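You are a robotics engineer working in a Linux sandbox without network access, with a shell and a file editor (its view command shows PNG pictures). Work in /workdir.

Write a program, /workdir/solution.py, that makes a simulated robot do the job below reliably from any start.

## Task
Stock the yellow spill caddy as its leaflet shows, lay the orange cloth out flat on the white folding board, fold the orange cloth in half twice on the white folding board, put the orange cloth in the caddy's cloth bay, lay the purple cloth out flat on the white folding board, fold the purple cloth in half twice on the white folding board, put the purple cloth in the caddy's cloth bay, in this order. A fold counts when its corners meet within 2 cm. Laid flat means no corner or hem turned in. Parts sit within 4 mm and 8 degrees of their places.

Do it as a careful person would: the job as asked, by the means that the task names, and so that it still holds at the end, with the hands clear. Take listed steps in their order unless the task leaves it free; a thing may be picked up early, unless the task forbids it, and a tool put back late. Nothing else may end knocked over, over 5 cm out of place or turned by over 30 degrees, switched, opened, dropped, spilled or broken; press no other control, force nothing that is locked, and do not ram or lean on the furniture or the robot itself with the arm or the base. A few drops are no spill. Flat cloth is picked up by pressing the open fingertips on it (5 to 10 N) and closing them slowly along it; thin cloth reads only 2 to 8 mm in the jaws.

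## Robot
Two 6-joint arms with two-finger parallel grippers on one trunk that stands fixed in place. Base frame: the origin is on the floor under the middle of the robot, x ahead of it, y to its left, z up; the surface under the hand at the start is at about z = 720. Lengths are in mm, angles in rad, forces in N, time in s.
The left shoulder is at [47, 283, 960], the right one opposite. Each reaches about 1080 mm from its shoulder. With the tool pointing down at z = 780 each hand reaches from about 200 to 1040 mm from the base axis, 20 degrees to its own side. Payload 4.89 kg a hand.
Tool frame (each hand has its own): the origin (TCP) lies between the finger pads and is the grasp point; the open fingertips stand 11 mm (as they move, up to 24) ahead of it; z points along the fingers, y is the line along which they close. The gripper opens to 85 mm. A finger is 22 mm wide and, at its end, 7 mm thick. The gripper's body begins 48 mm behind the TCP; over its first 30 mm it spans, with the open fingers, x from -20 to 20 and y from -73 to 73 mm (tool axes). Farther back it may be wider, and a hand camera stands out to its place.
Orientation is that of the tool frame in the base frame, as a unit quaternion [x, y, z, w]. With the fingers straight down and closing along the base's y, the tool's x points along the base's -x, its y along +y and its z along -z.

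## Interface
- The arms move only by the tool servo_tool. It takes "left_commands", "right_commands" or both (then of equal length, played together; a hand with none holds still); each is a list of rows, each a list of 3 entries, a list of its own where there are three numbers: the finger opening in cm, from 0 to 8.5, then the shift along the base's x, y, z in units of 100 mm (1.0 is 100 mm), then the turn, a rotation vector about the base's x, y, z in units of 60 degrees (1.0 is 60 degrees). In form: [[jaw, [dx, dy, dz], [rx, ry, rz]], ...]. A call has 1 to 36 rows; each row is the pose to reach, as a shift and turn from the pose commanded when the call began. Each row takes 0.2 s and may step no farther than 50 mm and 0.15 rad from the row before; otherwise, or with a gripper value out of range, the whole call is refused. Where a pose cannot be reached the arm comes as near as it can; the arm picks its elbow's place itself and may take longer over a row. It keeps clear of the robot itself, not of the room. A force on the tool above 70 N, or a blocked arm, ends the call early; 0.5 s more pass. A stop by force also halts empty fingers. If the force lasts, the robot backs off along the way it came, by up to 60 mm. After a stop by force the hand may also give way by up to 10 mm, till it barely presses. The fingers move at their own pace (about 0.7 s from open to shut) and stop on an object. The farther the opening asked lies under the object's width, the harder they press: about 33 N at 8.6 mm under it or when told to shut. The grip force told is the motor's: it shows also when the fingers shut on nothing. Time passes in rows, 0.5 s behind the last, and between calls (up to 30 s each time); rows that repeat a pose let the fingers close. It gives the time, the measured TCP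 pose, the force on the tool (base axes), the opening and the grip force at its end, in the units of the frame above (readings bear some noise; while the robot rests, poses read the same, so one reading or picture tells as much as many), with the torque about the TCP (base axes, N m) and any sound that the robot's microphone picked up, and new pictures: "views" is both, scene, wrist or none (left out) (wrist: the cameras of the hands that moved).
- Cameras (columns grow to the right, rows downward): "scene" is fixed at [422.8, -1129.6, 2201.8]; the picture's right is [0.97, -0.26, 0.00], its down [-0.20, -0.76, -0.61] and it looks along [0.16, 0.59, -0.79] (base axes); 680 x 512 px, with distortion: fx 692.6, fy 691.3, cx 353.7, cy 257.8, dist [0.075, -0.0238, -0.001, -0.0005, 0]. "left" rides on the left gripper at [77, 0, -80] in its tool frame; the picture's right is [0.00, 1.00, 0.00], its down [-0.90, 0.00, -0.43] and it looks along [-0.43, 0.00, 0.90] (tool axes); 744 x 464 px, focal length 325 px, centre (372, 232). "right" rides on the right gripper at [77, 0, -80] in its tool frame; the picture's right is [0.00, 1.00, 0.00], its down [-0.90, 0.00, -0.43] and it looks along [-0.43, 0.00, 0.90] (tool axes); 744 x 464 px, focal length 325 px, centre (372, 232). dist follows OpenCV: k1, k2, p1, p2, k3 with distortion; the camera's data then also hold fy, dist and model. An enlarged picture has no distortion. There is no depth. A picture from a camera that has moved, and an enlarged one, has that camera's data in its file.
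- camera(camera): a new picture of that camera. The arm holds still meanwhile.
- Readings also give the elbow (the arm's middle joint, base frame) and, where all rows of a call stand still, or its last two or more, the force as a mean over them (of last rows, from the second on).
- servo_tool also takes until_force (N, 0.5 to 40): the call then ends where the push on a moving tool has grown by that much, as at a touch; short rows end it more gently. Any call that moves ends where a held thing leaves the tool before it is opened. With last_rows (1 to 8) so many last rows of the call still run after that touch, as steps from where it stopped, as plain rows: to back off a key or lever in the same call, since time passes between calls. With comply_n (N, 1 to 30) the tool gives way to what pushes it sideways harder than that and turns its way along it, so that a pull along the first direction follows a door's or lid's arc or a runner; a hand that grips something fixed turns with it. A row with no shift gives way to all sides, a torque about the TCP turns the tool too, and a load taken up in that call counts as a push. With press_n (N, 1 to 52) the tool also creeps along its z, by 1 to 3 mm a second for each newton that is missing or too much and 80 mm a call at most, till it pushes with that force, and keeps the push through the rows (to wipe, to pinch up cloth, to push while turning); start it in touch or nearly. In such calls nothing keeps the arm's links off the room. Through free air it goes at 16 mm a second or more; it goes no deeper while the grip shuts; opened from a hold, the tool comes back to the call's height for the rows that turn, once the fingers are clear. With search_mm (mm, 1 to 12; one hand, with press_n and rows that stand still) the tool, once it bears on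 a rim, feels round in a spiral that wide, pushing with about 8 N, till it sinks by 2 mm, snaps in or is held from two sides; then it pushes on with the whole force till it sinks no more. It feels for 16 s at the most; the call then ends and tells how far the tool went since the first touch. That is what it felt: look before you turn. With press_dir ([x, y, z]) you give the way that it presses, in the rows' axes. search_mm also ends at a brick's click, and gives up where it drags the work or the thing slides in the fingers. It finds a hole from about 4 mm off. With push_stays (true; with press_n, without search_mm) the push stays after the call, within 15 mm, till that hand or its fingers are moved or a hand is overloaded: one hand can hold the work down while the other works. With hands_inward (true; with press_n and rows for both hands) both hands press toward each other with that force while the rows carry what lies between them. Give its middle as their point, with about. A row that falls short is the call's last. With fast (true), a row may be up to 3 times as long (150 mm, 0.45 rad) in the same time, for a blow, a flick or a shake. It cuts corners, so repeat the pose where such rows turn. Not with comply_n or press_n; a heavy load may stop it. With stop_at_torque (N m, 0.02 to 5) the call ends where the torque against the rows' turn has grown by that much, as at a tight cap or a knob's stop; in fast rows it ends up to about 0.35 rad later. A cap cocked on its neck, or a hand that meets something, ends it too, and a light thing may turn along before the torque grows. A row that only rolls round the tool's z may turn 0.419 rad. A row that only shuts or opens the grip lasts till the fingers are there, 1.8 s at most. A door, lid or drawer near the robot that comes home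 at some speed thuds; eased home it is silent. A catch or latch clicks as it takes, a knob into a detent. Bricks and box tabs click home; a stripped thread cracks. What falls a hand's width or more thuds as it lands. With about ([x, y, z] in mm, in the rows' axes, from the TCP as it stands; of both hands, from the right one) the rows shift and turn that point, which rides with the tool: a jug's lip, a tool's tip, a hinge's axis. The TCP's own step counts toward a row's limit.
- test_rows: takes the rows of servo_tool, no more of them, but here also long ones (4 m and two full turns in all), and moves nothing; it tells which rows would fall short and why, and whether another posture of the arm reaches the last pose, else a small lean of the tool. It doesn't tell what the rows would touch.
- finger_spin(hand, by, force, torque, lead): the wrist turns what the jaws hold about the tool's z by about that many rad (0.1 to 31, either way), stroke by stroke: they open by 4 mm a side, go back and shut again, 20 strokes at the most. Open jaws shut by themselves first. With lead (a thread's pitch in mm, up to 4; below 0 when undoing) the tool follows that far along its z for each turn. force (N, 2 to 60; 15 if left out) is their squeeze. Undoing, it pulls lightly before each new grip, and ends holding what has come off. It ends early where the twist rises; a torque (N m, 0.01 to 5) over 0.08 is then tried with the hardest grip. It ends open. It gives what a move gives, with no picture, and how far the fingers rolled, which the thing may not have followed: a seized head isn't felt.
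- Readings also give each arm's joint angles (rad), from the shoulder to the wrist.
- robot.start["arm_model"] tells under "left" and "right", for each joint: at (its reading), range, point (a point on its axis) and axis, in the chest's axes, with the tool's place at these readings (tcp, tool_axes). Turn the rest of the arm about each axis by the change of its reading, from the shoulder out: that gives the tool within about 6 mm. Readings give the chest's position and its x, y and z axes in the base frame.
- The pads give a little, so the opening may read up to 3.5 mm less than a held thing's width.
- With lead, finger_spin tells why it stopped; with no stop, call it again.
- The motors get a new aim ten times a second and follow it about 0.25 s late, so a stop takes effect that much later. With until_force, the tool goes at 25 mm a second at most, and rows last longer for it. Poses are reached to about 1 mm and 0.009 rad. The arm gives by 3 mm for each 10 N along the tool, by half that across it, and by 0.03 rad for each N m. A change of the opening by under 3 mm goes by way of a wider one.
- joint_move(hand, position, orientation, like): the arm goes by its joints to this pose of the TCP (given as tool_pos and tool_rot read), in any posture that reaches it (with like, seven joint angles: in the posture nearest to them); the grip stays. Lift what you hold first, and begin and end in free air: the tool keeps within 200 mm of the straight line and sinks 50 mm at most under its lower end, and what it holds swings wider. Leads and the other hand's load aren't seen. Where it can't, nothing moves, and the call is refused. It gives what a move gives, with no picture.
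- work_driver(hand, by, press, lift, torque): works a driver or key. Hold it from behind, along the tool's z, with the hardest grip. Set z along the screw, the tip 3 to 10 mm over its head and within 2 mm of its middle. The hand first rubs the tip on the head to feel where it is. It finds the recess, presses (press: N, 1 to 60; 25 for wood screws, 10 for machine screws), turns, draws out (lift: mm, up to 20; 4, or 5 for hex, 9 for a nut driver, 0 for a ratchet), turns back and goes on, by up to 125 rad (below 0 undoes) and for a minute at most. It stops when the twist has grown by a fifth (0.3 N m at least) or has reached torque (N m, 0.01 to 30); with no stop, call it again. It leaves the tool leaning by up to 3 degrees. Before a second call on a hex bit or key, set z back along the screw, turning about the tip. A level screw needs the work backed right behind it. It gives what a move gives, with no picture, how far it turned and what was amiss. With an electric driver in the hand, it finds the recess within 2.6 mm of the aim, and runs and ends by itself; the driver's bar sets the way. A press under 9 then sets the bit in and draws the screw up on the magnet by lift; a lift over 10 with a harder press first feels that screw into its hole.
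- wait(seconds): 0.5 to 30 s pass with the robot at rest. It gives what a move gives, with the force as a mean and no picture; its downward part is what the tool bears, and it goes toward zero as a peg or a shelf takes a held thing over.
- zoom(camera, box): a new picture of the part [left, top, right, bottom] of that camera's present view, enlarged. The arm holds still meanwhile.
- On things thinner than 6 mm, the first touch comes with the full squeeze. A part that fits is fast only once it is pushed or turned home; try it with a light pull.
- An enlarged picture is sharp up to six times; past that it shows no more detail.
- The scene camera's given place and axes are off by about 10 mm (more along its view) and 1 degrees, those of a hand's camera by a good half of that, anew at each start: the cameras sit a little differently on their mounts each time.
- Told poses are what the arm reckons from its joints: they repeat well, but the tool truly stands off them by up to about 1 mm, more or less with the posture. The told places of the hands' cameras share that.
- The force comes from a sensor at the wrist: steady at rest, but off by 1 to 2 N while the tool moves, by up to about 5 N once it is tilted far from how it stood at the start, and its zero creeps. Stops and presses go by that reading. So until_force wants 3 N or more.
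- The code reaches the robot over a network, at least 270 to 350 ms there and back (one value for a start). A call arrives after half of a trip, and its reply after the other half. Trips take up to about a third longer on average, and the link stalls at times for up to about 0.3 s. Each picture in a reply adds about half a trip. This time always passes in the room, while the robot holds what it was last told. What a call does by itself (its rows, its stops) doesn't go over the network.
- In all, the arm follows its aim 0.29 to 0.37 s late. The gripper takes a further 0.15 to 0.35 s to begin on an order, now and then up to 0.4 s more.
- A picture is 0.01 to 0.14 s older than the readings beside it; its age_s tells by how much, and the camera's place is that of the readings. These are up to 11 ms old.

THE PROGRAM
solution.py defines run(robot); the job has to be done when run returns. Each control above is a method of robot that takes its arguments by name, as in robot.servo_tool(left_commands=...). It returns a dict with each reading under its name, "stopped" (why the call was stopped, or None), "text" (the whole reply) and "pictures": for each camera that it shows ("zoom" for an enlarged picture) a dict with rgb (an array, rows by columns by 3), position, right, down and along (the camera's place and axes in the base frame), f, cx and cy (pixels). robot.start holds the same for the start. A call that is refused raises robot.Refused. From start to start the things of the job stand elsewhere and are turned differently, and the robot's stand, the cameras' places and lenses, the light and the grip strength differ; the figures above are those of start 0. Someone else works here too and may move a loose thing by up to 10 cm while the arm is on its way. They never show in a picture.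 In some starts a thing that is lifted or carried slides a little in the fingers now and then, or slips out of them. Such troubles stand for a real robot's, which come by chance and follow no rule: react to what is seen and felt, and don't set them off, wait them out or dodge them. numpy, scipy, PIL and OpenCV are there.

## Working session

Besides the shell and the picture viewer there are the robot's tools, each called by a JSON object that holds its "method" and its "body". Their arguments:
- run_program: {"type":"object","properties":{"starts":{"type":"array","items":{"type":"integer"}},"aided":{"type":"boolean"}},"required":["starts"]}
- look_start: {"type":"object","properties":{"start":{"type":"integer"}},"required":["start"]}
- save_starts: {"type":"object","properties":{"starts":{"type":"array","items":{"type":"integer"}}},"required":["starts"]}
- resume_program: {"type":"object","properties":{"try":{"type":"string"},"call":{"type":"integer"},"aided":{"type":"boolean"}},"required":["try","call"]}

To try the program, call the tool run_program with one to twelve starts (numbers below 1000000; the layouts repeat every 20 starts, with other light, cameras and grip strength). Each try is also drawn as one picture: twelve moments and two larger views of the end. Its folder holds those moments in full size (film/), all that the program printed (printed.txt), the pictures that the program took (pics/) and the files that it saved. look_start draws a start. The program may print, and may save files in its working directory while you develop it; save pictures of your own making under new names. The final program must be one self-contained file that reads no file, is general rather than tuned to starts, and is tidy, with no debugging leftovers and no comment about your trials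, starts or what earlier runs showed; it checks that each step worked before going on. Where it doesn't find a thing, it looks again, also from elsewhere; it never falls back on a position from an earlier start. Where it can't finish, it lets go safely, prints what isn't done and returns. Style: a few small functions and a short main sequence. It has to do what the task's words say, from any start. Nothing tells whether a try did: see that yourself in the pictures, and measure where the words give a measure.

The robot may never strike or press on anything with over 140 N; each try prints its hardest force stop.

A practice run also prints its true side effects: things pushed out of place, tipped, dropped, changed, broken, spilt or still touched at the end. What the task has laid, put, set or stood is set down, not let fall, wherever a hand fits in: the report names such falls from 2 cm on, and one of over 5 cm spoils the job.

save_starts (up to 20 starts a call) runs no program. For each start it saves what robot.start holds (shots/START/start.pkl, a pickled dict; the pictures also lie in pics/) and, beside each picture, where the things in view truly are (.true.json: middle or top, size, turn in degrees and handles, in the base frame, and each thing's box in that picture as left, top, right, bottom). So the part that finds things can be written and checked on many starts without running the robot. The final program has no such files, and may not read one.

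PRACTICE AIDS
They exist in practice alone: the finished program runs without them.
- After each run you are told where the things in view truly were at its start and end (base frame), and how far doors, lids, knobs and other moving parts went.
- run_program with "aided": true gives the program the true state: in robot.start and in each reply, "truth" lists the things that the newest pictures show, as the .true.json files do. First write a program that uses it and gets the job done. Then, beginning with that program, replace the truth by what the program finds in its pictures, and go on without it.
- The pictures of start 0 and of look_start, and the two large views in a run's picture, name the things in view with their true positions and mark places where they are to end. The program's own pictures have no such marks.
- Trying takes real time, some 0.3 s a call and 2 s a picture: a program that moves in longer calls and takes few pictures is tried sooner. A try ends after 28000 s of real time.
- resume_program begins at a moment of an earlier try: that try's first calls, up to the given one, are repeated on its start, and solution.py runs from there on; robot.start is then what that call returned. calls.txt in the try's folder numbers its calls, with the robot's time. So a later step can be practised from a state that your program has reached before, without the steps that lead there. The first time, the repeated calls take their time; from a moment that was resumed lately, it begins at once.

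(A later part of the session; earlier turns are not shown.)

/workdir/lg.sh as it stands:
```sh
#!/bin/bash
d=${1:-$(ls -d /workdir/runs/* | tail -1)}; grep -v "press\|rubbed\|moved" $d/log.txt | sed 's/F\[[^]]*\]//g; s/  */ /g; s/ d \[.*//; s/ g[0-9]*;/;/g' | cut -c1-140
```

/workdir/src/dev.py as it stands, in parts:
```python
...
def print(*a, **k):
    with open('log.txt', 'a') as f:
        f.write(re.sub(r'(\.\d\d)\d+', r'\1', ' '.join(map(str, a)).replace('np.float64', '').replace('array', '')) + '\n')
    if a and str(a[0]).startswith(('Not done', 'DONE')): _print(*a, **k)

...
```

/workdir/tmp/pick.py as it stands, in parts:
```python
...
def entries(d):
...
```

```bash
cd /workdir && cat tmp/pick.py | head -40; cat > tmp/layers.py <<'EOF'
import sys,glob,re,numpy as np
sys.path.insert(0,'tmp')
from pick import entries
np.set_printoptions(linewidth=220,suppress=True)
def trues(seg): return [np.array(eval(l.strip()[5:l.strip().index(']]')+2])) for l in seg if l.strip().startswith('true')]
def collect(runs):
  out=[]
  for run in runs:
    for d in sorted(glob.glob(f'runs/{run}_start*')):
        E=entries(d); rec=None
        for a,b in zip(E,E[1:]):
            A,B=a['true'],b['true']; seg=a['L'][a['line']:b['line']]
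            if b['m']=='FOLDED' and a['o']>0.7:
                o=np.argsort(A[:,0]); rec=dict(s=a['s'],P=a['purple'],top1=set(o[:2]),f1=B,pre1=A,d=d)
            elif b['m']=='FOLDED' and rec:
                o=np.argsort(A[:,0]); top=set(o[:2]); low=set(o[2:]); t1=rec['top1']
                try: order=[(low-t1).pop(),(low&t1).pop(),(top&t1).pop(),(top-t1).pop()]
                except KeyError: rec=None; continue
                mv=np.array([float(x) for x in [l for l in seg if 'lying moved' in l][-1].split('[')[1].strip(' ]').split()]).reshape(2,2)
                fr=np.array([float(x) for x in [l for l in seg if 'front' in l][-1].split('[')[1].strip(' ]').split()]).reshape(4,2)
                land=trues(seg[[i for i,l in enumerate(seg) if 'landed t' in l][-1]:])[0]
                pre=trues(seg[:[i for i,l in enumerate(seg) if 'bitten t' in l][-1]])[-1]
                rec.update(order=order,pre2=pre[order],f2=B[order],f1=rec['f1'][order],mv=mv,front=fr,land=land[order],w=[float(x) for x in re.findall(r' w([\d.]+)',[l for l in seg if 'bitten t' in l][-1])]); out.append(rec)
            elif b['m']=='CARRY' and rec and 'order' in rec:
                i=[i for i,l in enumerate(seg) if 'bitten t' in l][-1]
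                yaw=float(re.search(r'yaw=\(?(-?[\d.]+)',[l for l in a['L'] if l.startswith('CADDY')][0]).group(1))
                rec.update(edge=trues(seg[:i])[-1][rec['order']],bay=B[rec['order']],yaw=yaw,carry=[t[rec['order']] for t in trues(seg[i:])]); rec=None
  return out
def mx(B): return np.linalg.norm(B[:,None]-B[None],axis=2).max()
def rel(B,ang,z0):
    c,s=np.cos(np.radians(ang)),np.sin(np.radians(ang)); r=B[:,:2]-B[:2,:2].mean(0)
    return np.c_[r@[c,s],r@[-s,c],B[:,2]-z0]
if __name__=='__main__':
    R=collect(sys.argv[1:]); M=[]
    for r in R:
        if 'bay' not in r or mx(r['bay'])>40: continue
        f=rel(r['f2'],0,723); e=rel(r['edge'],180,720); b=rel(r['bay'],r['yaw']+(0 if r['P'] else 180),724)
        if r['P']: b[:,1]*=-1
        M.append((f,e,b,np.full((4,3),r['P'])))
        g=lambda X:' '.join('%3d,%3d,%2d|'%tuple(np.round(x)) for x in X)
        print(r['s'],'P' if r['P'] else 'O','F2',g(f),'%2d'%round(mx(r['f2'])),' edge',g(e),'%2d'%round(mx(r['edge'])),' bay',g(b),'%2d'%round(mx(r['bay'])))
    M=np.array(M)
    for p in (0,1):
        m=M[M[:,3,0,0]==p]
        print('P' if p else 'O'); 
        for k,n in enumerate(('f2','edge','bay')): print(n,m[:,k].mean(0).round(1).tolist(),'sd',m[:,k].std(0).round(1).tolist())
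EOF
python3 tmp/layers.py 075
```

```text
"""pick.py RUN 'condition on prev move m, open o, tag' cols width max : montage of zooms with the log's verdicts"""
import sys,glob,os,cv2,numpy as np,re
def entries(d):
    zs=sorted(glob.glob(d+'/pics/*zoom.png'),key=lambda f:int(os.path.basename(f).split('_')[0])); out=[]; m='-'
    L=open(d+'/log.txt').read().split('\n'); k=0; tr=None
    for i,l in enumerate(L):
        s=l.strip()
        if s.startswith('true'): tr=np.array(eval(s[5:s.index(']]')+2]))
        for key in ('SPREAD','TURN','FETCH','DRAG','FOLDED','CARRY','CENTRE','TROUBLE','SQUARE'):
            if s.startswith(key): m=key
        if s.startswith('== ') and k<len(zs):
            out.append(dict(f=zs[k],m=m,o=float(s.split('open')[1].split()[0]),tag=s.split()[1],purple='purple' in s,true=tr,s=d.split('start')[1],line=i,L=L)); k+=1; m='-'
    return out
if __name__=='__main__':
    run,cond,cols,w,mx=sys.argv[1],sys.argv[2],int(sys.argv[3]),int(sys.argv[4]),int(sys.argv[5]); ims=[]
    for d in sorted(glob.glob(f'/workdir/runs/{run}_start*')):
        for e in entries(d):
            if eval(cond,{},e):
                im=cv2.resize(cv2.imread(e['f']),(w,w*464//744),interpolation=cv2.INTER_AREA)
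                if e['purple']: im=cv2.LUT(im,(255*(np.arange(256)/255)**0.6).astype(np.uint8))
                cv2.putText(im,'%s:%s %s %.2f'%(e['s'],os.path.basename(e['f'])[:-9],e['m'][:2],e['o']),(2,12),0,0.45,(0,255,255),1); ims.append(im)
    print(len(ims)); ims=ims[:mx]; ims+=[ims[0]*0]*(-len(ims)%cols)
    cv2.imwrite('/workdir/tmp/m.png',np.vstack([np.hstack(ims[i:i+cols]) for i in range(0,len(ims),cols)]))Traceback (most recent call last):
  File "/workdir/tmp/layers.py", line 34, in <module>
    R=collect(sys.argv[1:]); M=[]
  File "/workdir/tmp/layers.py", line 22, in collect
    pre=trues(seg[:[i for i,l in enumerate(seg) if 'bitten t' in l][-1]])[-1]
        ~~~~~~~~~~~~~~~~~~~~~~~~~~~~~~~~~~~~~~~~~~~~~~~~~~~~~~~~~~~~~~~~~^^^^
IndexError: list index out of range
```

```bash
cd /workdir && sed -i "s/pre=trues(seg\[:\[i for i,l in enumerate(seg) if 'bitten t' in l\]\[-1\]\])\[-1\]/pre=A/; s/edge=trues(seg\[:i\])\[-1\]/edge=A/" tmp/layers.py && python3 tmp/layers.py 075; grep -n "bitten\|CARRY\|true\|peek\|front\|lying\|== " runs/075_start89/log.txt | sed -n 1,200p | cut -c1-170 | sed -n 38,90p
```

```text
81 O F2   0, -4, 1|   0,  4, 5|  -4, -6, 9| -12, -8,10| 18  edge  -1, -4,-13|   1,  4,-8|  -1, -6,-1|  -9, -9, 4| 20  bay   1, -4, 1|  -1,  4, 6|  -5, -9, 9| -14,-11,10| 21
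81 P F2  -4,  0, 1|   4,  0,11|   5,  2,13|   1,  6,13| 15  edge  -6,  0,-1|   6,  0, 7|   6,  4, 7|   3,  7, 9| 15  bay  -9,  0,16|   9,  0, 9|  13,  3,10|  10,  6, 7| 22
82 O F2  -1, -2, 1|   1,  2, 3|   3, -6, 6|  -9, -6,10| 15  edge  -1, -3,-8|   1,  3,-4|   4, -6,-1|  -8, -6, 6| 16  bay  -1, -3, 1|   1,  3, 5|   0, -7, 8| -15, -7,10| 20
82 P F2   1,  1, 7|  -1, -1, 7|  -5, -5, 7| -12, -4, 9| 14  edge   1,  1,-1|  -1, -1, 1|  -5, -4, 2| -14, -3, 8| 18  bay   0,  1, 8|   0, -1, 7|  -3, -4, 5|  -8, -2, 1| 12
83 O F2  -3,  2, 1|   3, -2, 2|   6, -1, 5|   3,  2,11| 12  edge  -3,  2,-2|   3, -2,-2|   6,  0, 1|   2,  2, 8| 11  bay  -3,  3, 1|   3, -3, 2|   4, -3, 7|   0,  0,11| 11
83 P F2  -2,  2, 1|   2, -2, 2|   6, -6, 5|   0, -2, 6| 13  edge  -3,  2,-6|   3, -2,-6|   9, -4, 0|   2, -3, 2| 15  bay  -7,  2,10|   7, -2,11|  13, -4, 7|   9, -4, 2| 21
84 O F2   0, -2, 1|   0,  2, 5|   2, -4, 8|  -5, -2,10| 10  edge   0, -2,-3|   0,  2, 2|   3, -4, 4|  -4, -2, 8| 12  bay  -2, -2, 1|   2,  2, 4|   0, -5, 7|  -9, -3,10| 13
84 P F2   1, -2, 3|  -1,  2, 4|   2, -4, 4|  -8, -6,12| 13  edge   1, -2, 0|  -1,  2, 1|   1, -3, 1| -10, -5,12| 16  bay  -1, -1, 6|   1,  1, 5|   4, -5, 4|  -5, -6, 2| 10
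85 O F2  -2,  0, 1|   2,  0, 5|   4, -2,11|  -6, -2, 9| 11  edge  -1, -1, 1|   1,  1, 4|   5,  0, 9|  -5, -2, 8| 10  bay  -1, -1, 2|   1,  1, 6|   1, -2,11| -12, -3, 8| 14
85 P F2  -2,  4, 1|   2, -4, 4|  -6, -8, 4| -14,  6,10| 20  edge  -2,  4,-6|   2, -4,-3|  -6, -8, 2| -12,  6,12| 23  bay  -2,  6, 6|   2, -6, 4|  -4, -7, 4|  -7,  9, 1| 17
86 O F2  -2, -2, 1|   2,  2, 5|   4, -2, 9|  -8, -4,12| 14  edge  -1, -2,-4|   1,  2, 0|   6, -2, 3|  -8, -3, 9| 15  bay  -2, -2, 1|   2,  2, 3|   3, -3, 7| -12, -3,11| 17
86 P F2   1,  2, 8|  -1, -2,10|   3,  6, 9| -13,  8,10| 16  edge   1,  2, 0|  -1, -2, 2|   2,  4, 1| -12, 10, 8| 18  bay   0,  1, 4|   0, -1, 2|   7,  5, 4|  -7, 10, 1| 16
87 O F2  -2, -4, 1|   2,  4, 3|  -2, -6, 7| -10, -4,10| 16  edge  -3, -4,-7|   3,  4,-3|   0, -5, 2|  -9, -4, 8| 18  bay  -2, -4, 1|   2,  4, 4|  -4, -6, 7| -13, -5,10| 18
88 O F2  -2,  0, 1|   2,  0, 2|   4,  2, 6|   6, -4,16| 17  edge  -2, -1,-1|   2,  1, 0|   5,  2, 4|   6, -3,12| 16  bay  -2,  0, 1|   2,  0, 2|   3, -1, 7|   3, -6,15| 16
88 P F2  -2,  0, 3|   2,  0, 5|  -6, -2, 5|  -6, 12, 7| 15  edge  -1, -1,-4|   1,  1,-2|  -6, -5, 1|  -9,  9, 6| 16  bay  -5, -1, 3|   5,  1, 2|   0, -6, 1|   0, 11, 1| 16
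90 O F2  -2,  3, 1|   2, -3, 3|   2, -7, 4| -10, -9, 9| 16  edge  -4,  3,-6|   4, -3, 2|   1, -8, 2| -10,-10, 7| 20  bay  -3,  5, 1|   3, -5, 5|  -3, -7, 4| -16,-11, 9| 22
91 O F2  -2, -5, 4|   2,  5, 9| -12, -2,16| -14, -4,18| 20  edge  -2, -5,-4|   2,  5,-1|  -8, -2,11| -12, -3,12| 21  bay  -3, -5, 4|   3,  5, 9| -13, -3,15| -18, -4,14| 23
91 P F2   0,  1, 3|   0, -1, 5|  -2, -3, 5|  -7,  8,10| 13  edge   0,  0,-2|   0,  0, 0|  -3, -3, 1|  -6, 10, 7| 14  bay  -1,  0, 7|   1,  0, 5|   0, -3, 4|  -2,  8, 2| 12
92 O F2  -2, -3, 1|   2,  3, 1|   4, -6, 5|  -6, -4, 8| 13  edge  -2, -3,-12|   2,  3,-9|   5, -6,-6|  -4, -4, 3| 16  bay  -2, -3, 1|   2,  3, 2|   0, -7, 6| -12, -6, 9| 18
92 P F2  -4,  0, 1|   4,  0, 5|   3,  1, 6|   0, -3, 5|  9  edge  -5,  0,-5|   5,  0,-2|   4,  2, 0|  -1, -2, 0| 10  bay  -8,  0,14|   8,  0, 9|  10,  0, 7|   5, -5, 7| 18
O
f2 [[-1.6, -1.7, 1.3], [1.6, 1.7, 3.9], [1.0, -3.7, 7.8], [-6.4, -4.0, 11.2]] sd [[0.9, 2.4, 0.9], [0.9, 2.4, 2.1], [4.9, 2.7, 3.3], [5.8, 2.8, 2.9]]
edge [[-1.9, -1.7, -5.4], [1.9, 1.7, -1.7], [2.2, -3.5, 2.5], [-5.6, -3.8, 7.7]] sd [[0.9, 2.6, 4.2], [0.9, 2.6, 3.9], [4.1, 2.9, 4.5], [5.2, 3.1, 2.7]]
bay [[-1.8, -1.6, 1.4], [1.8, 1.6, 4.4], [-1.3, -4.8, 8.0], [-10.8, -5.2, 10.6]] sd [[1.1, 2.8, 0.9], [1.1, 2.8, 2.1], [4.6, 2.5, 2.8], [6.1, 3.3, 2.0]]
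P
f2 [[-1.2, 0.9, 3.1], [1.2, -0.9, 5.9], [0.1, -1.9, 6.4], [-6.6, 2.8, 9.1]] sd [[1.9, 1.7, 2.5], [1.9, 1.7, 2.8], [4.6, 3.9, 2.8], [5.6, 6.2, 2.5]]
edge [[-1.4, 0.8, -2.8], [1.4, -0.8, -0.2], [0.2, -1.7, 1.7], [-6.3, 3.3, 7.1]] sd [[2.4, 1.8, 2.3], [2.4, 1.8, 3.5], [5.3, 3.9, 2.0], [6.0, 6.1, 3.8]]
bay [[-3.6, 0.8, 8.2], [3.6, -0.8, 6.0], [4.3, -2.3, 5.1], [-0.8, 2.8, 2.7]] sd [[3.2, 1.9, 4.1], [3.2, 1.9, 3.0], [6.1, 3.8, 2.4], [6.6, 6.6, 2.4]]
185:== edge orange open 0.27 top 749.0 [ 9  9  9 11 13 17]
186:   front [563.3 -43.7 698.6 -46.  697.5 104.7 563.3  95.6]
189:      true [[563, 99, 725], [574, 100, 719], [566, 103, 718], [558, 96, 719]] open 0.27 top 749.0 d [13  9  8  9 16 11]
191:== edge orange open 0.27 top 749.0 [ 8  9  9 11 13 16]
192:   front [558.9 -40.7 694.2 -43.8 694.4 107.8 558.9  98.3]
193:   bitten t=656.4 r [555  30 734] F[4 0 2] w4.5 g20; 
194:   CARRY
195:   peek over
196:      true [[1008, -354, 869], [987, -401, 841], [985, -394, 843], [994, -388, 858]] open 0.14 top 893.0 d [59 53 38  8 23 18]
197:   peek wall
198:      true [[926, -344, 833], [910, -372, 802], [908, -354, 817], [914, -356, 830]] open 0.15 top 851.0 d [45 26 17 24 32 14]
199:   peek down
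200:      true [[873, -326, 789], [870, -385, 733], [863, -324, 782], [866, -330, 792]] open 0.22 top 796.0 d [81 12  9 79 81 12]
202:   peek in
203:      true [[833, -320, 747], [871, -384, 725], [827, -318, 738], [826, -324, 749]] open 0.25 top 754.0 d [78 11  8 80 79 13]
204:      true [[829, -318, 733], [871, -384, 725], [825, -317, 725], [820, -321, 730]] open 0.27 top 749.0 d [79  9 10 81 81  8]
205:== seen 7 orange open 0.27 top 749.0 [ 8  9 10 79 81 81]
213:      true [[742, -214, 721], [754, 50, 726], [730, 54, 724], [794, -110, 724]] open 0.33 top 761.0 d [264 268 116  24 165 176]
214:== seen 0 orange open 0.33 top 761.0 [ 24 116 165 176 264 268]
231:      true [[796, -79, 728], [835, 193, 727], [792, 188, 724], [783, -32, 747]] open 0.49 top 748.0 d [275 267  52  43 232 221]
232:== seen 0 orange open 0.49 top 748.0 [ 43  52 221 232 267 275]
248:      true [[820, -92, 732], [853, 177, 727], [736, 141, 729], [815, -76, 741]] open 0.59 top 754.0 d [271 248  19 122 256 231]
249:== seen 0 orange open 0.59 top 754.0 [ 19 122 231 248 256 271]
260:      true [[824, -45, 733], [898, 210, 726], [761, 186, 727], [825, -39, 732]] open 0.59 top 749.0 d [266 240   6 139 260 234]
261:== seen 0 orange open 0.59 top 749.0 [  6 139 234 240 260 266]
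277:      true [[816, -97, 727], [863, 176, 727], [722, 109, 730], [831, -104, 748]] open 0.61 top 748.0 d [277 226  27 156 283 240]
278:== seen 0 orange open 0.61 top 748.0 [ 27 156 226 240 277 283]
288:      true [[635, 8, 728], [894, 91, 724], [767, 181, 730], [636, -16, 748]] open 0.6 top 748.0 d [272 218  31 156 280 237]
289:== seen 0 orange open 0.6 top 748.0 [ 31 156 218 237 272 280]
306:      true [[762, 27, 729], [861, 39, 724], [913, 144, 746], [731, -7, 751]] open 0.47 top 751.0 d [100 192  51 119 141 237]
307:== seen 0 orange open 0.47 top 751.0 [ 51 100 119 141 192 237]
318:      true [[682, -46, 727], [812, -45, 724], [892, 32, 734], [670, -56, 751]] open 0.47 top 751.0 d [130 224  29 111 145 239]
319:== seen 0 orange open 0.47 top 751.0 [ 29 111 130 145 224 239]
328:      true [[667, 56, 727], [806, 68, 724], [866, 155, 730], [653, 39, 751]] open 0.5 top 751.0 d [140 222  33 106 158 243]
329:== seen 0 orange open 0.5 top 751.0 [ 33 106 140 158 222 243]
345:      true [[747, 2, 730], [976, -2, 732], [934, 150, 733], [711, 46, 752]] open 0.7 top 752.0 d [229 238  61 158 270 247]
346:== seen 0 orange open 0.7 top 752.0 [ 61 158 229 238 247 270]
355:      true [[673, 47, 732], [891, -20, 733], [890, 136, 736], [649, 95, 752]] open 0.68 top 752.0 d [228 235  57 156 269 245]
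356:== seen 0 orange open 0.68 top 752.0 [ 57 156 228 235 245 269]
372:      true [[660, -19, 725], [902, -43, 725], [930, 146, 733], [685, 107, 752]] open 0.76 top 752.0 d [243 317 131 191 265 249]
373:== seen 0 orange open 0.76 top 752.0 [131 191 243 249 265 317]
382:      true [[774, -112, 725], [849, 116, 725], [669, 178, 734], [661, -45, 752]] open 0.73 top 752.0 d [240 309 134 191 249 224]
383:== seen 0 orange open 0.73 top 752.0 [134 191 224 240 249 309]
398:      true [[871, -105, 726], [885, 143, 725], [695, 183, 730], [705, -69, 752]] open 0.82 top 752.0 d [248 338 172 194 279 253]
399:== seen 0 orange open 0.82 top 752.0 [172 194 248 253 279 338]
408:      true [[658, -88, 726], [872, 34, 725], [757, 179, 728], [635, 80, 752]] open 0.67 top 752.0 d [246 285 172 185 243 159]
409:== seen 0 orange open 0.67 top 752.0 [159 172 185 243 246 285]
419:      true [[738, -119, 725], [891, 76, 725], [750, 205, 732], [638, 17, 752]] open 0.76 top 752.0 d [248 324 171 191 261 220]
420:== seen 0 orange open 0.76 top 752.0 [171 191 220 248 261 324]
436:      true [[885, -111, 728], [891, 146, 730], [718, 178, 732], [732, -69, 752]] open 0.78 top 752.0 d [257 334 160 176 268 248]
437:== seen 0 orange open 0.78 top 752.0 [160 176 248 257 268 334]
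446:      true [[654, -92, 729], [870, 42, 731], [760, 183, 729], [629, 69, 752]] open 0.68 top 752.0 d [254 295 165 179 243 175]
447:== seen 0 orange open 0.68 top 752.0 [165 175 179 243 254 295]
```

```bash
cd /workdir && python3 tmp/pick.py 075 "s=='87' and purple" 5 380 25 && ./lg.sh runs/075_start87 | awk '/DONE orange/{f=1} f' | sed -n 1,150p | cut -c1-170 | grep -v "close look\|flat?\|== seen" | sed -n 25,110p
```

```text
25
 rated 0.71 [((1.3), ([ 759., -135.])), ((3.5), ([839., -74.])), ((1.3), ([919., 10.])), ((1.6), ([748., 224.])), ((2.2), ([602., 73.]))]
 pairs [((3.3), 'spread'), ((6.5), 'turn_heap'), ((8.3), 'turn_heap'), ((9.1), 'turn_heap')]
 pinched t=700.5 l [759 178 749] w2.9; r [884 24 751] w2.1; 
 SPREAD far
 true [[927, 167, 740], [656, 164, 724], [653, -59, 726], [893, -99, 729]] open 0.89 top 742.0
 rated 0.83 [((2.5), ([ 894., -103.])), ((1.6), ([932., 166.])), ((1.2), ([655., 161.])), ((1.1), ([655., -90.]))]
 pairs [((6.1), 'turn_heap'), ((7.6), 'turn_heap'), ((8.3), 'turn_heap'), ((9.0), 'spread')]
 TURN -91
 slid t=744.1 l [760 36 740] w72.4; 
 slid t=745.5 l [759 28 739] w72.4; 
 slid t=749.7 l [759 28 740] w72.8; 
 true [[873, 113, 741], [687, 109, 724], [755, -20, 729], [909, -92, 728]] open 0.55 top 758.0
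 rated 0.53 [((4.1), ([ 875., -119.])), ((1.5), ([908., -94.])), ((2.0), ([878., 111.])), ((1.0), ([687., 107.])), ((3.9), ([682., -59.]))]
 pairs [((4.8), 'spread'), ((7.4), 'spread'), ((7.4), 'turn_heap'), ((8.0), 'fetch')]
 MAKESHIFT pairs [((1.7), 'spread'), ((2.3), 'spread'), ((4.1), 'spread'), ((4.3), 'turn_heap')]
 pinched t=773.0 l [854 73 750] w2.5; r [882 -67 751] w0.0; 
TROUBLE purple cloth the cloth is not in the fingers 773.0
 true [[872, 106, 747], [699, 110, 724], [757, -20, 728], [900, -99, 728]] open 0.54 top 757.0
 rated 0.52 [((4.9), ([ 847., -122.])), ((1.6), ([ 900., -101.])), ((2.3), ([878., 105.])), ((1.0), ([698., 108.])), ((3.8), ([685., -58.]))
 pairs [((6.4), 'fetch'), ((6.5), 'fetch'), ((7.9), 'fetch'), ((8.1), 'fetch')]
 FETCH [877.9 105.1] [698.4 107.9]
 pinched t=803.3 l [848 74 750] w3.6; 
 true [[945, 129, 752], [783, 164, 724], [752, -1, 726], [896, -101, 729]] open 0.59 top 762.0
 rated 0.55 [((1.6), ([ 896., -103.])), ((3.4), ([960., 128.])), ((1.1), ([783., 163.])), ((3.0), ([716., -28.]))]
 pairs [((6.1), 'spread'), ((7.6), 'turn_heap'), ((7.7), 'turn_heap'), ((7.7), 'fetch')]
 pinched t=836.6 l [931 99 749] w2.9; r [894 -62 751] w0.8; 
 SPREAD far
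TROUBLE purple cloth a move was stopped (stopped in row 5 (right hand): the held thing left the tool; the commanded pose is now the measured
 true [[959, -67, 736], [896, 177, 724], [745, 22, 726], [901, -90, 726]] open 0.49 top 768.0
 rated 0.45 [((3.6), ([898., -91.])), ((2.0), ([961., -69.])), ((2.8), ([948., 113.])), ((1.5), ([895., 176.])), ((1.2), ([730., -3.]))]
 pairs [((5.2), 'turn_heap'), ((5.3), 'turn_heap'), ((6.1), 'turn_heap'), ((7.2), 'fetch')]
 MAKESHIFT pairs [((3.0), 'turn_heap'), ((3.1), 'turn_heap'), ((3.3), 'turn_heap'), ((3.4), 'turn_heap')]
 TURN -10
 slid t=868.9 l [759 31 740] w72.8; 
 slid t=870.3 l [759 29 740] w73.2; 
 slid t=871.9 l [759 28 740] w72.8; 
 true [[930, -11, 724], [796, 175, 724], [694, 36, 727], [907, -84, 728]] open 0.56 top 755.0
 rated 0.52 [((1.0), ([907., -86.])), ((1.5), ([926., -12.])), ((1.5), ([795., 173.])), ((2.7), ([660., 17.]))]
 pairs [((4.3), 'spread'), ((8.7), 'turn_heap'), ((9.4), 'turn_heap')]
 MAKESHIFT pairs [((1.3), 'spread'), ((1.7), 'spread'), ((2.1), 'spread'), ((4.5), 'turn_heap')]
 pinched t=894.1 l [833 74 749] w2.5; r [883 -59 749] w2.1; 
 SPREAD far
TROUBLE purple cloth a move was stopped (stopped in row 4 (right hand): the held thing left the tool; the commanded pose is now the measured
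 true [[809, 78, 724], [841, 158, 724], [809, 83, 726], [892, -87, 731]] open 0.29 top 783.0
 rated 0.27 [((3.9), ([895., -89.])), ((2.9), ([921., 96.])), ((1.4), ([840., 157.])), ((3.9), ([756., 84.])), ((9.7), ([789., 20.]))]
 pairs [((9.5), 'fetch'), ((10.2), 'fetch'), ((11.4), 'fetch'), ((12.0), 'fetch')]
 FETCH [895.1 -88.7] [921.1 96.2]
 pinched t=940.9 l [884 -56 749] w2.9; 
TROUBLE purple cloth a pose was out of reach 947.8
 true [[808, 52, 724], [835, 159, 724], [806, 60, 724], [875, -114, 724]] open 0.38 top 783.0
 rated 0.37 [((1.5), ([ 867., -134.])), ((2.9), ([937., 75.])), ((1.2), ([835., 158.])), ((3.7), ([753., 54.])), ((11.3), ([813., -80.]))]
 pairs [((5.5), 'spread'), ((8.1), 'fetch'), ((8.5), 'fetch'), ((8.6), 'fetch')]
 pinched t=977.8 l [899 51 750] w2.9; r [867 -98 749] w7.6; 
 SPREAD far
TROUBLE purple cloth a move was stopped (stopped in row 10 (right hand): the held thing left the tool; the commanded pose is now the measure
 true [[882, -11, 724], [893, -56, 753], [816, 69, 728], [876, -98, 736]] open 0.24 top 781.0
 rated 0.24 [((5.2), ([ 886., -151.])), ((3.5), ([906., -70.])), ((3.9), ([884., -11.])), ((11.2), ([844., 4.])), ((4.4), ([816., 66.])), ((
 pairs [((12.1), 'fetch'), ((12.5), 'fetch'), ((12.9), 'fetch')]
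 MAKESHIFT pairs [((7.8), 'turn_heap'), ((8.6), 'spread'), ((8.9), 'turn_heap'), ((9.1), 'turn_heap')]
 TURN 164
 slid t=1010.5 l [759 -58 742] w73.2; 
 slid t=1013.1 l [760 29 741] w72.8; 
 slid t=1019.5 l [759 28 741] w72.8; 
 true [[719, 54, 729], [714, 93, 724], [715, 48, 729], [878, -93, 737]] open 0.25 top 771.0
 rated 0.24 [((3.8), ([875., -99.])), ((2.0), ([820., 123.])), ((1.6), ([712., 91.])), ((3.5), ([714., -8.]))]
 pairs [((9.9), 'fetch'), ((10.1), 'fetch'), ((10.3), 'fetch'), ((11.4), 'fetch')]
 MAKESHIFT pairs [((2.1), 'spread'), ((4.4), 'spread'), ((5.7), 'turn_heap'), ((6.0), 'turn_heap')]
 pinched t=1042.6 l [810 89 750] w3.2; r [847 -70 750] w1.5; 
 SPREAD far
TROUBLE purple cloth a move was stopped (stopped in row 4 (right hand): the held thing left the tool; the commanded pose is now the measured
 true [[726, 95, 729], [732, 126, 724], [719, 77, 731], [876, -97, 739]] open 0.29 top 768.0
 rated 0.27 [((4.0), ([ 883., -107.])), ((2.5), ([830., 120.])), ((1.7), ([730., 124.])), ((3.2), ([690., 3.]))]
 pairs [((10.1), 'fetch'), ((10.4), 'fetch'), ((11.6), 'spread'), ((12.3), 'turn_heap')]
 FETCH [830. 119.6] [689.8 3.4]
 pinched t=1073.6 l [804 94 749] w3.6; 
 true [[799, 148, 728], [809, 185, 724], [748, 87, 728], [885, -83, 724]] open 0.4 top 752.0
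```

View /workdir/tmp/m.png

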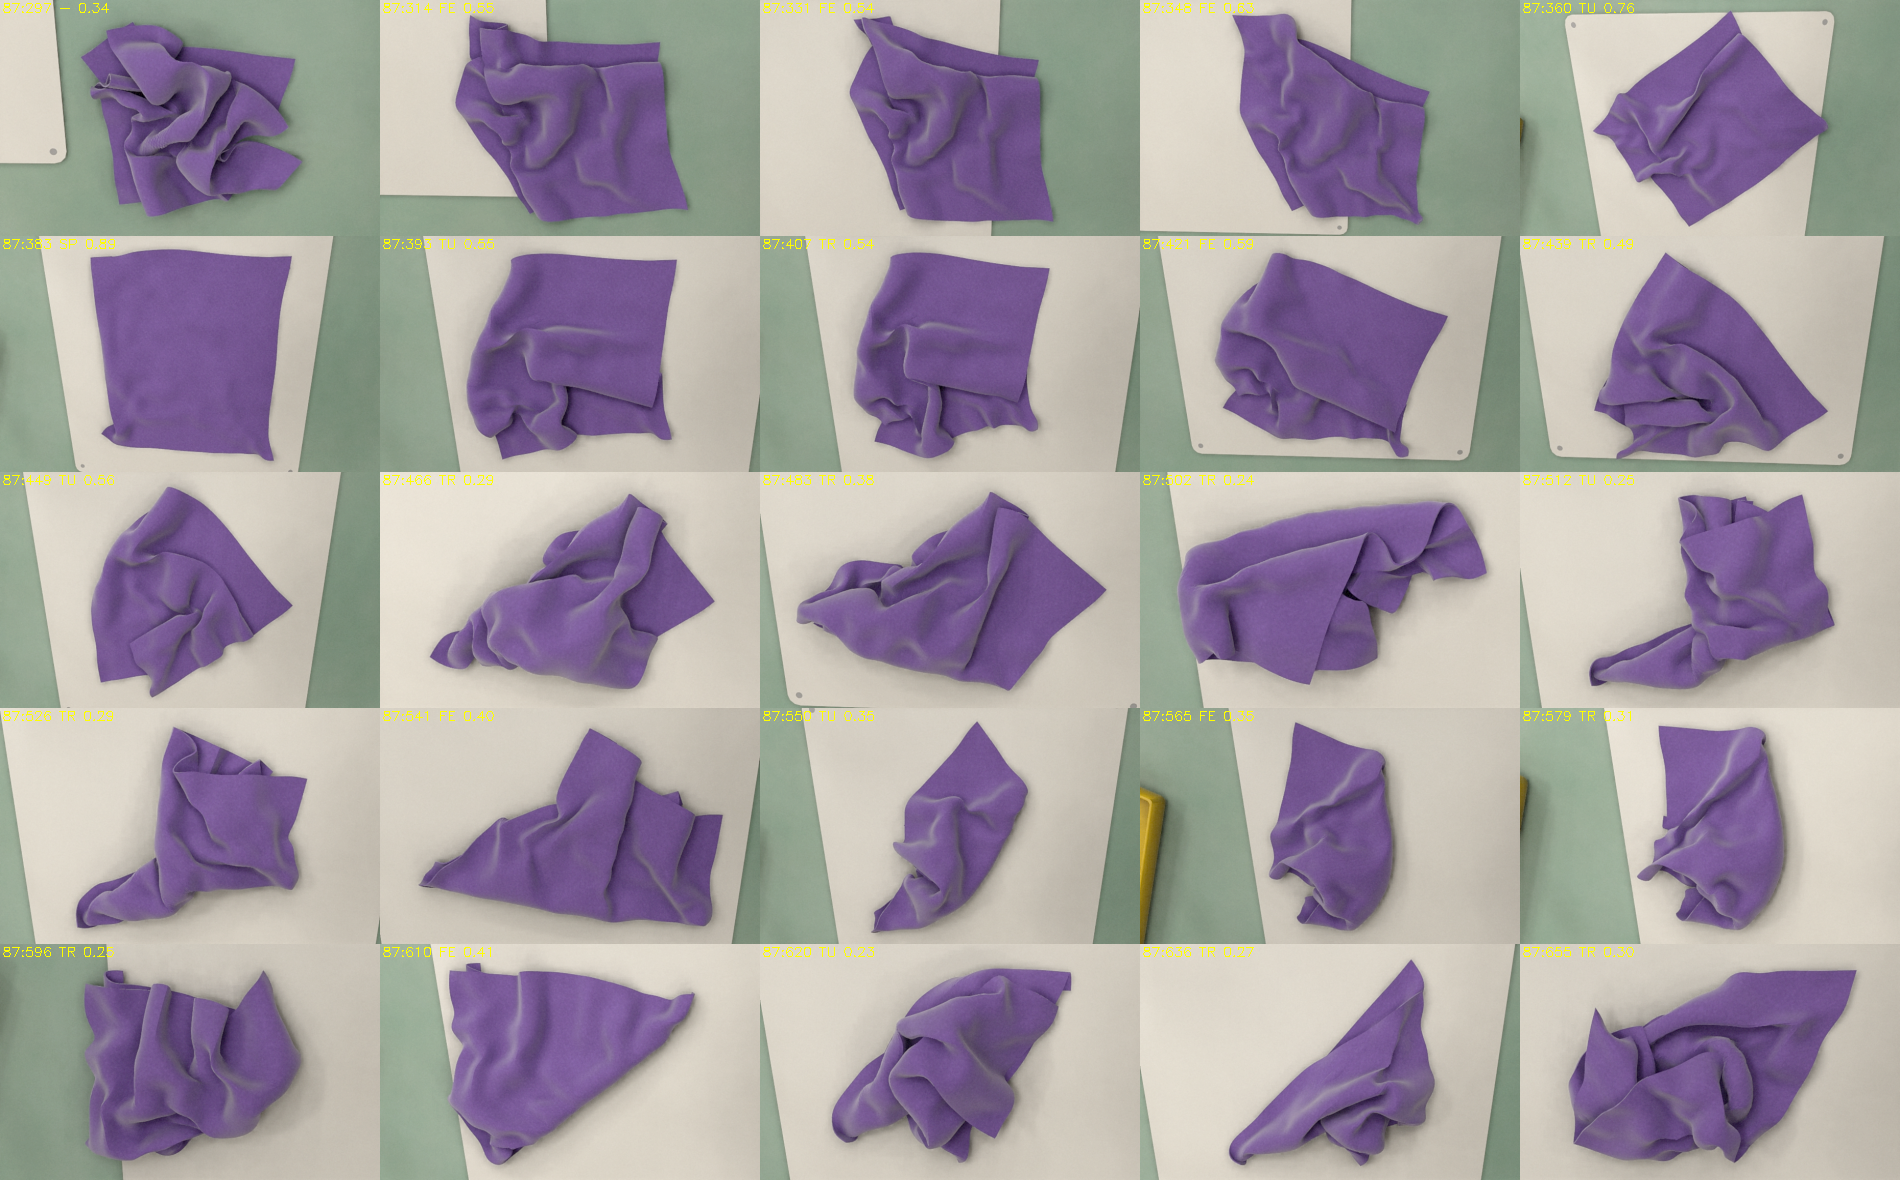

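```bash
cd /workdir && awk '/pinched t=700.5/{f=1} f' runs/075_start87/log.txt | sed -n 1,24p | cut -c1-170; echo; awk '/SPREAD/{n++} n==1' runs/075_start86/log.txt | sed -n 1,9p | cut -c1-170; grep -A12 "pinched t=940.9" runs/075_start87/log.txt | cut -c1-170 | head -5; python3 tmp/pick.py 075 "s=='89'" 6 320 24
```

```text
   pinched t=700.5 l [759 178 749] F[0 1 0] w2.9 g28; r [884  24 751] F[0 1 2] w2.1 g29; 
   SPREAD far
   moved t=704.6 l [ 682  129 1067] F[0 0 0] w2.9 g29; r [ 686  -72 1065] F[0 0 0] w2.1 g29; 
   moved t=706.4 l [ 682  131 1067] F[ 1 -2  0] w2.9 g29; r [ 686  -75 1066] F[0 2 0] w2.1 g29; stopped in row 5 (right hand): the force on the tool changed by as much as
   moved t=712.9 l [873 129 767] F[0 0 0] w2.9 g29; r [876 -73 766] F[0 1 0] w2.1 g29; 
   moved t=714.5 l [894 130 753] F[0 0 0] w2.9 g29; r [898 -73 752] F[-1  0  0] w2.1 g28; 
   press t=720.0 l [885 120 750] F[0 1 0] w29.6 g0; r [888 -62 750] F[0 1 1] w30.0 g0; 
   rubbed t=723.0 l [896 131 744] F[ 0 -1  3] w54.3 g0; r [900 -74 745] F[-1  1  3] w54.3 g0; 
      true [[927, 167, 740], [656, 164, 724], [653, -59, 726], [893, -99, 729]] open 0.89 top 742.0 d [271 355 268 223 354 243]
== seen 0 purple open 0.89 top 742.0 [223 243 268 271 354 355]
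   flat? 0.83 [239.5 271.9 277.4 251.3] 20.5 [(91, (1.8)), (76, (2.9)), (39, (10.0)), (80, (2.0))]
   rated 0.83 [((2.5), ([ 894., -103.])), ((1.6), ([932., 166.])), ((1.2), ([655., 161.])), ((1.1), ([655., -90.]))]
   pairs [((6.1), 'turn_heap'), ((7.6), 'turn_heap'), ((8.3), 'turn_heap'), ((9.0), 'spread')]
   TURN -91
   press t=742.3 l [785  35 740] F[0 0 0] w72.0 g0; 
   slid t=744.1 l [760  36 740] F[2 0 3] w72.4 g1; 
   slid t=745.5 l [759  28 739] F[0 2 4] w72.4 g2; 
   slid t=749.7 l [759  28 740] F[3 0 4] w72.8 g0; 
      true [[873, 113, 741], [687, 109, 724], [755, -20, 729], [909, -92, 728]] open 0.55 top 758.0 d [187 178 209 146 300 170]
== seen 0 purple open 0.55 top 758.0 [146 170 178 187 209 300]
   flat? 0.52 [228.7 207.1 191.1 165.8] 46.6 [(118, (1.5)), (86, (0.7)), (43, (9.2)), (83, (1.5))]
   rated 0.53 [((4.1), ([ 875., -119.])), ((1.5), ([908., -94.])), ((2.0), ([878., 111.])), ((1.0), ([687., 107.])), ((3.9), ([682., -59.]))]
   pairs [((4.8), 'spread'), ((7.4), 'spread'), ((7.4), 'turn_heap'), ((8.0), 'fetch')]
   MAKESHIFT pairs [((1.7), 'spread'), ((2.3), 'spread'), ((4.1), 'spread'), ((4.3), 'turn_heap')]

   SPREAD far
   moved t=312.5 l [ 687  132 1067] F[0 0 0] w3.1 g21; r [ 682  -70 1066] F[0 0 0] w2.1 g34; 
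   moved t=314.9 l [ 688  140 1068] F[ 0 -2  0] w3.1 g22; r [ 683  -80 1067] F[0 1 0] w2.1 g34; 
   moved t=321.4 l [877 140 767] F[ 0 -2  0] w3.1 g20; r [872 -80 767] F[-1  2  0] w2.1 g34; 
   moved t=322.8 l [900 140 752] F[ 0 -2  0] w3.1 g21; r [894 -80 752] F[-1  1  0] w2.1 g34; 
   press t=328.0 l [890 131 750] F[0 0 0] w30.4 g0; r [886 -70 750] F[0 0 0] w30.4 g0; 
   rubbed t=331.0 l [901 142 746] F[ 0 -1  3] w54.2 g1; r [897 -81 745] F[-1  0  3] w54.9 g0; 
      true [[938, 168, 724], [662, 165, 724], [662, -114, 731], [936, -100, 726]] open 0.99 top 734.0 d [276 395 268 279 381 274]
== seen 0 orange open 0.99 top 734.0 [268 274 276 279 381 395]
   pinched t=940.9 l [884 -56 749] F[3 0 0] w2.9 g29; 
   moved t=943.3 l [ 855 -113  765] F[ 20  21 -16] w3.2 g29; 
   moved t=944.9 l [ 848 -122  759] F[19 23 -7] w3.2 g29; 
TROUBLE purple cloth a pose was out of reach 947.8
      true [[808, 52, 724], [835, 159, 724], [806, 60, 724], [875, -114, 724]] open 0.38 top 783.0 d [110   8 179 103 276 187]
40
```

View /workdir/tmp/m.png

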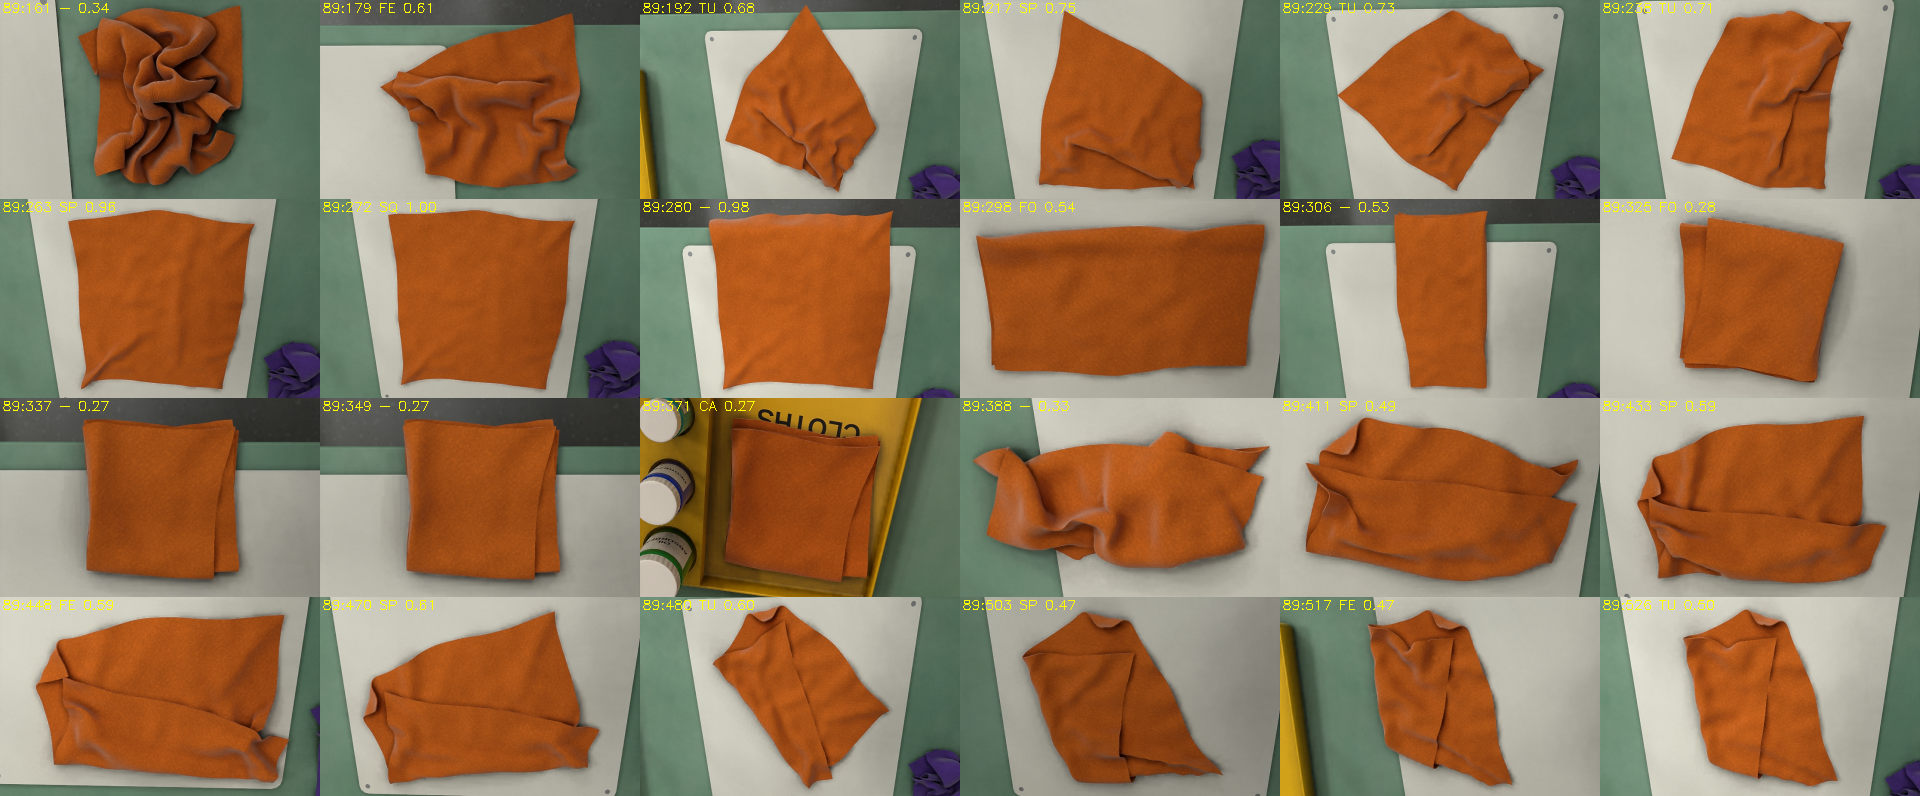

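```bash
cd /workdir && python3 tmp/pick.py 075 "s=='90' and (purple or line<140)" 7 280 35; grep -B8 -A8 "SQUARE 28" runs/075_start90/log.txt | cut -c1-170;  grep -B8 -A3 "hand on the other" runs/075_start90/log.txt | cut -c1-170
```

```text
35
   moved t=321.4 l [876 139 767] F[ 0 -3  0] w2.3 g29; r [872 -81 767] F[0 2 0] w2.3 g28; 
   moved t=322.9 l [899 140 752] F[ 0 -3  0] w2.3 g28; r [895 -80 752] F[0 2 1] w2.3 g28; 
   press t=328.0 l [889 131 751] F[0 0 0] w30.4 g0; r [886 -71 751] F[0 0 0] w30.4 g0; 
   rubbed t=331.0 l [900 142 745] F[-1 -1  2] w53.8 g0; r [897 -82 744] F[-1  1  4] w55.0 g0; 
      true [[933, 166, 725], [662, 134, 724], [656, -111, 732], [916, -113, 725]] open 0.96 top 737.0 d [273 392 280 245 354 260]
== seen 0 orange open 0.96 top 737.0 [245 260 273 280 354 392]
   flat? 0.89 [255.6 275.8 269.1 257.1] 12.2 [(88, (0.2)), (87, (1.1)), (72, (2.3)), (89, (2.0))]
   rectangle? [255.6 275.8 269.1 257.1] 12.2 0.90
   SQUARE 28.3
   press t=351.1 l [720 124 741] F[0 0 3] w72.2 g0; r [864 -80 740] F[0 0 3] w72.5 g1; 
   slid t=353.5 l [713 133 741] F[ 1 -1  3] w72.2 g1; r [869 -89 740] F[-1  1  4] w72.9 g2; 
      true [[885, 119, 725], [720, 131, 724], [733, -118, 732], [821, -152, 726]] open 0.53 top 752.0 d [165 282 278 249 300  95]
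== seen 0 orange open 0.53 top 752.0 [ 95 165 249 278 282 300]
   flat? 0.49 [145.4 243.4 164.5 261.3] 29.0 [(91, (0.5)), (99, (0.5)), (75, (1.8)), (82, (2.3))]
   rated 0.49 [((4.2), ([ 833., -153.])), ((1.6), ([ 881., -128.])), ((2.9), ([884., 116.])), ((3.5), ([843., 136.])), ((1.4), ([722., 145.])), ((0.9), ([ 736., -116.]))]
   pairs [((5.4), 'turn_heap'), ((7.0), 'fetch'), ((7.3), 'fetch'), ((8.0), 'fetch')]
   TURN 177
== seen 0 purple open 0.59 top 760.0 [119 174 194 210 231 325]
   flat? 0.54 [328.9  50.3 187.  187.6] 133.0 [(72, (2.5)), (108, (2.2)), (64, (3.8)), (111, (1.6))]
   rated 0.55 [((4.6), ([939.,  37.])), ((1.6), ([934.,  87.])), ((3.3), ([759., 153.])), ((1.3), ([610.,  40.]))]
   pairs [((7.7), 'fetch'), ((9.0), 'fetch'), ((9.5), 'fetch'), ((10.9), 'fetch')]
   MAKESHIFT pairs [((2.4), 'spread'), ((5.0), 'turn_heap'), ((5.2), 'turn_heap'), ((5.4), 'turn_heap')]
   close look [934.   86.7] [(([932.6,  89.4]), -125, 58, (3.5))]
   close look [829.1 -89.5] []
   press t=1098.3 l [912  64 749] F[ 0 -1  8] w39.4 g1; r [822 -61 747] F[-2 -2  9] w38.2 g1; 
TROUBLE purple cloth a move was stopped (stopped in row 10 (right hand): the arm was blocked (hand on the other arm); the commanded pose is now the measured one) 1101.0
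      true [[615, 20, 734], [827, -71, 725], [939, 84, 736], [720, 74, 724]] open 0.59 top 759.0 d [231 330 118 192 180 220]
== seen 0 purple open 0.59 top 759.0 [118 180 192 220 231 330]
   flat? 0.54 [271.7 186.4 206.7 187.1] 47.1 [(73, (2.4)), (129, (0.1)), (29, (9.7)), (111, (1.9))]
```

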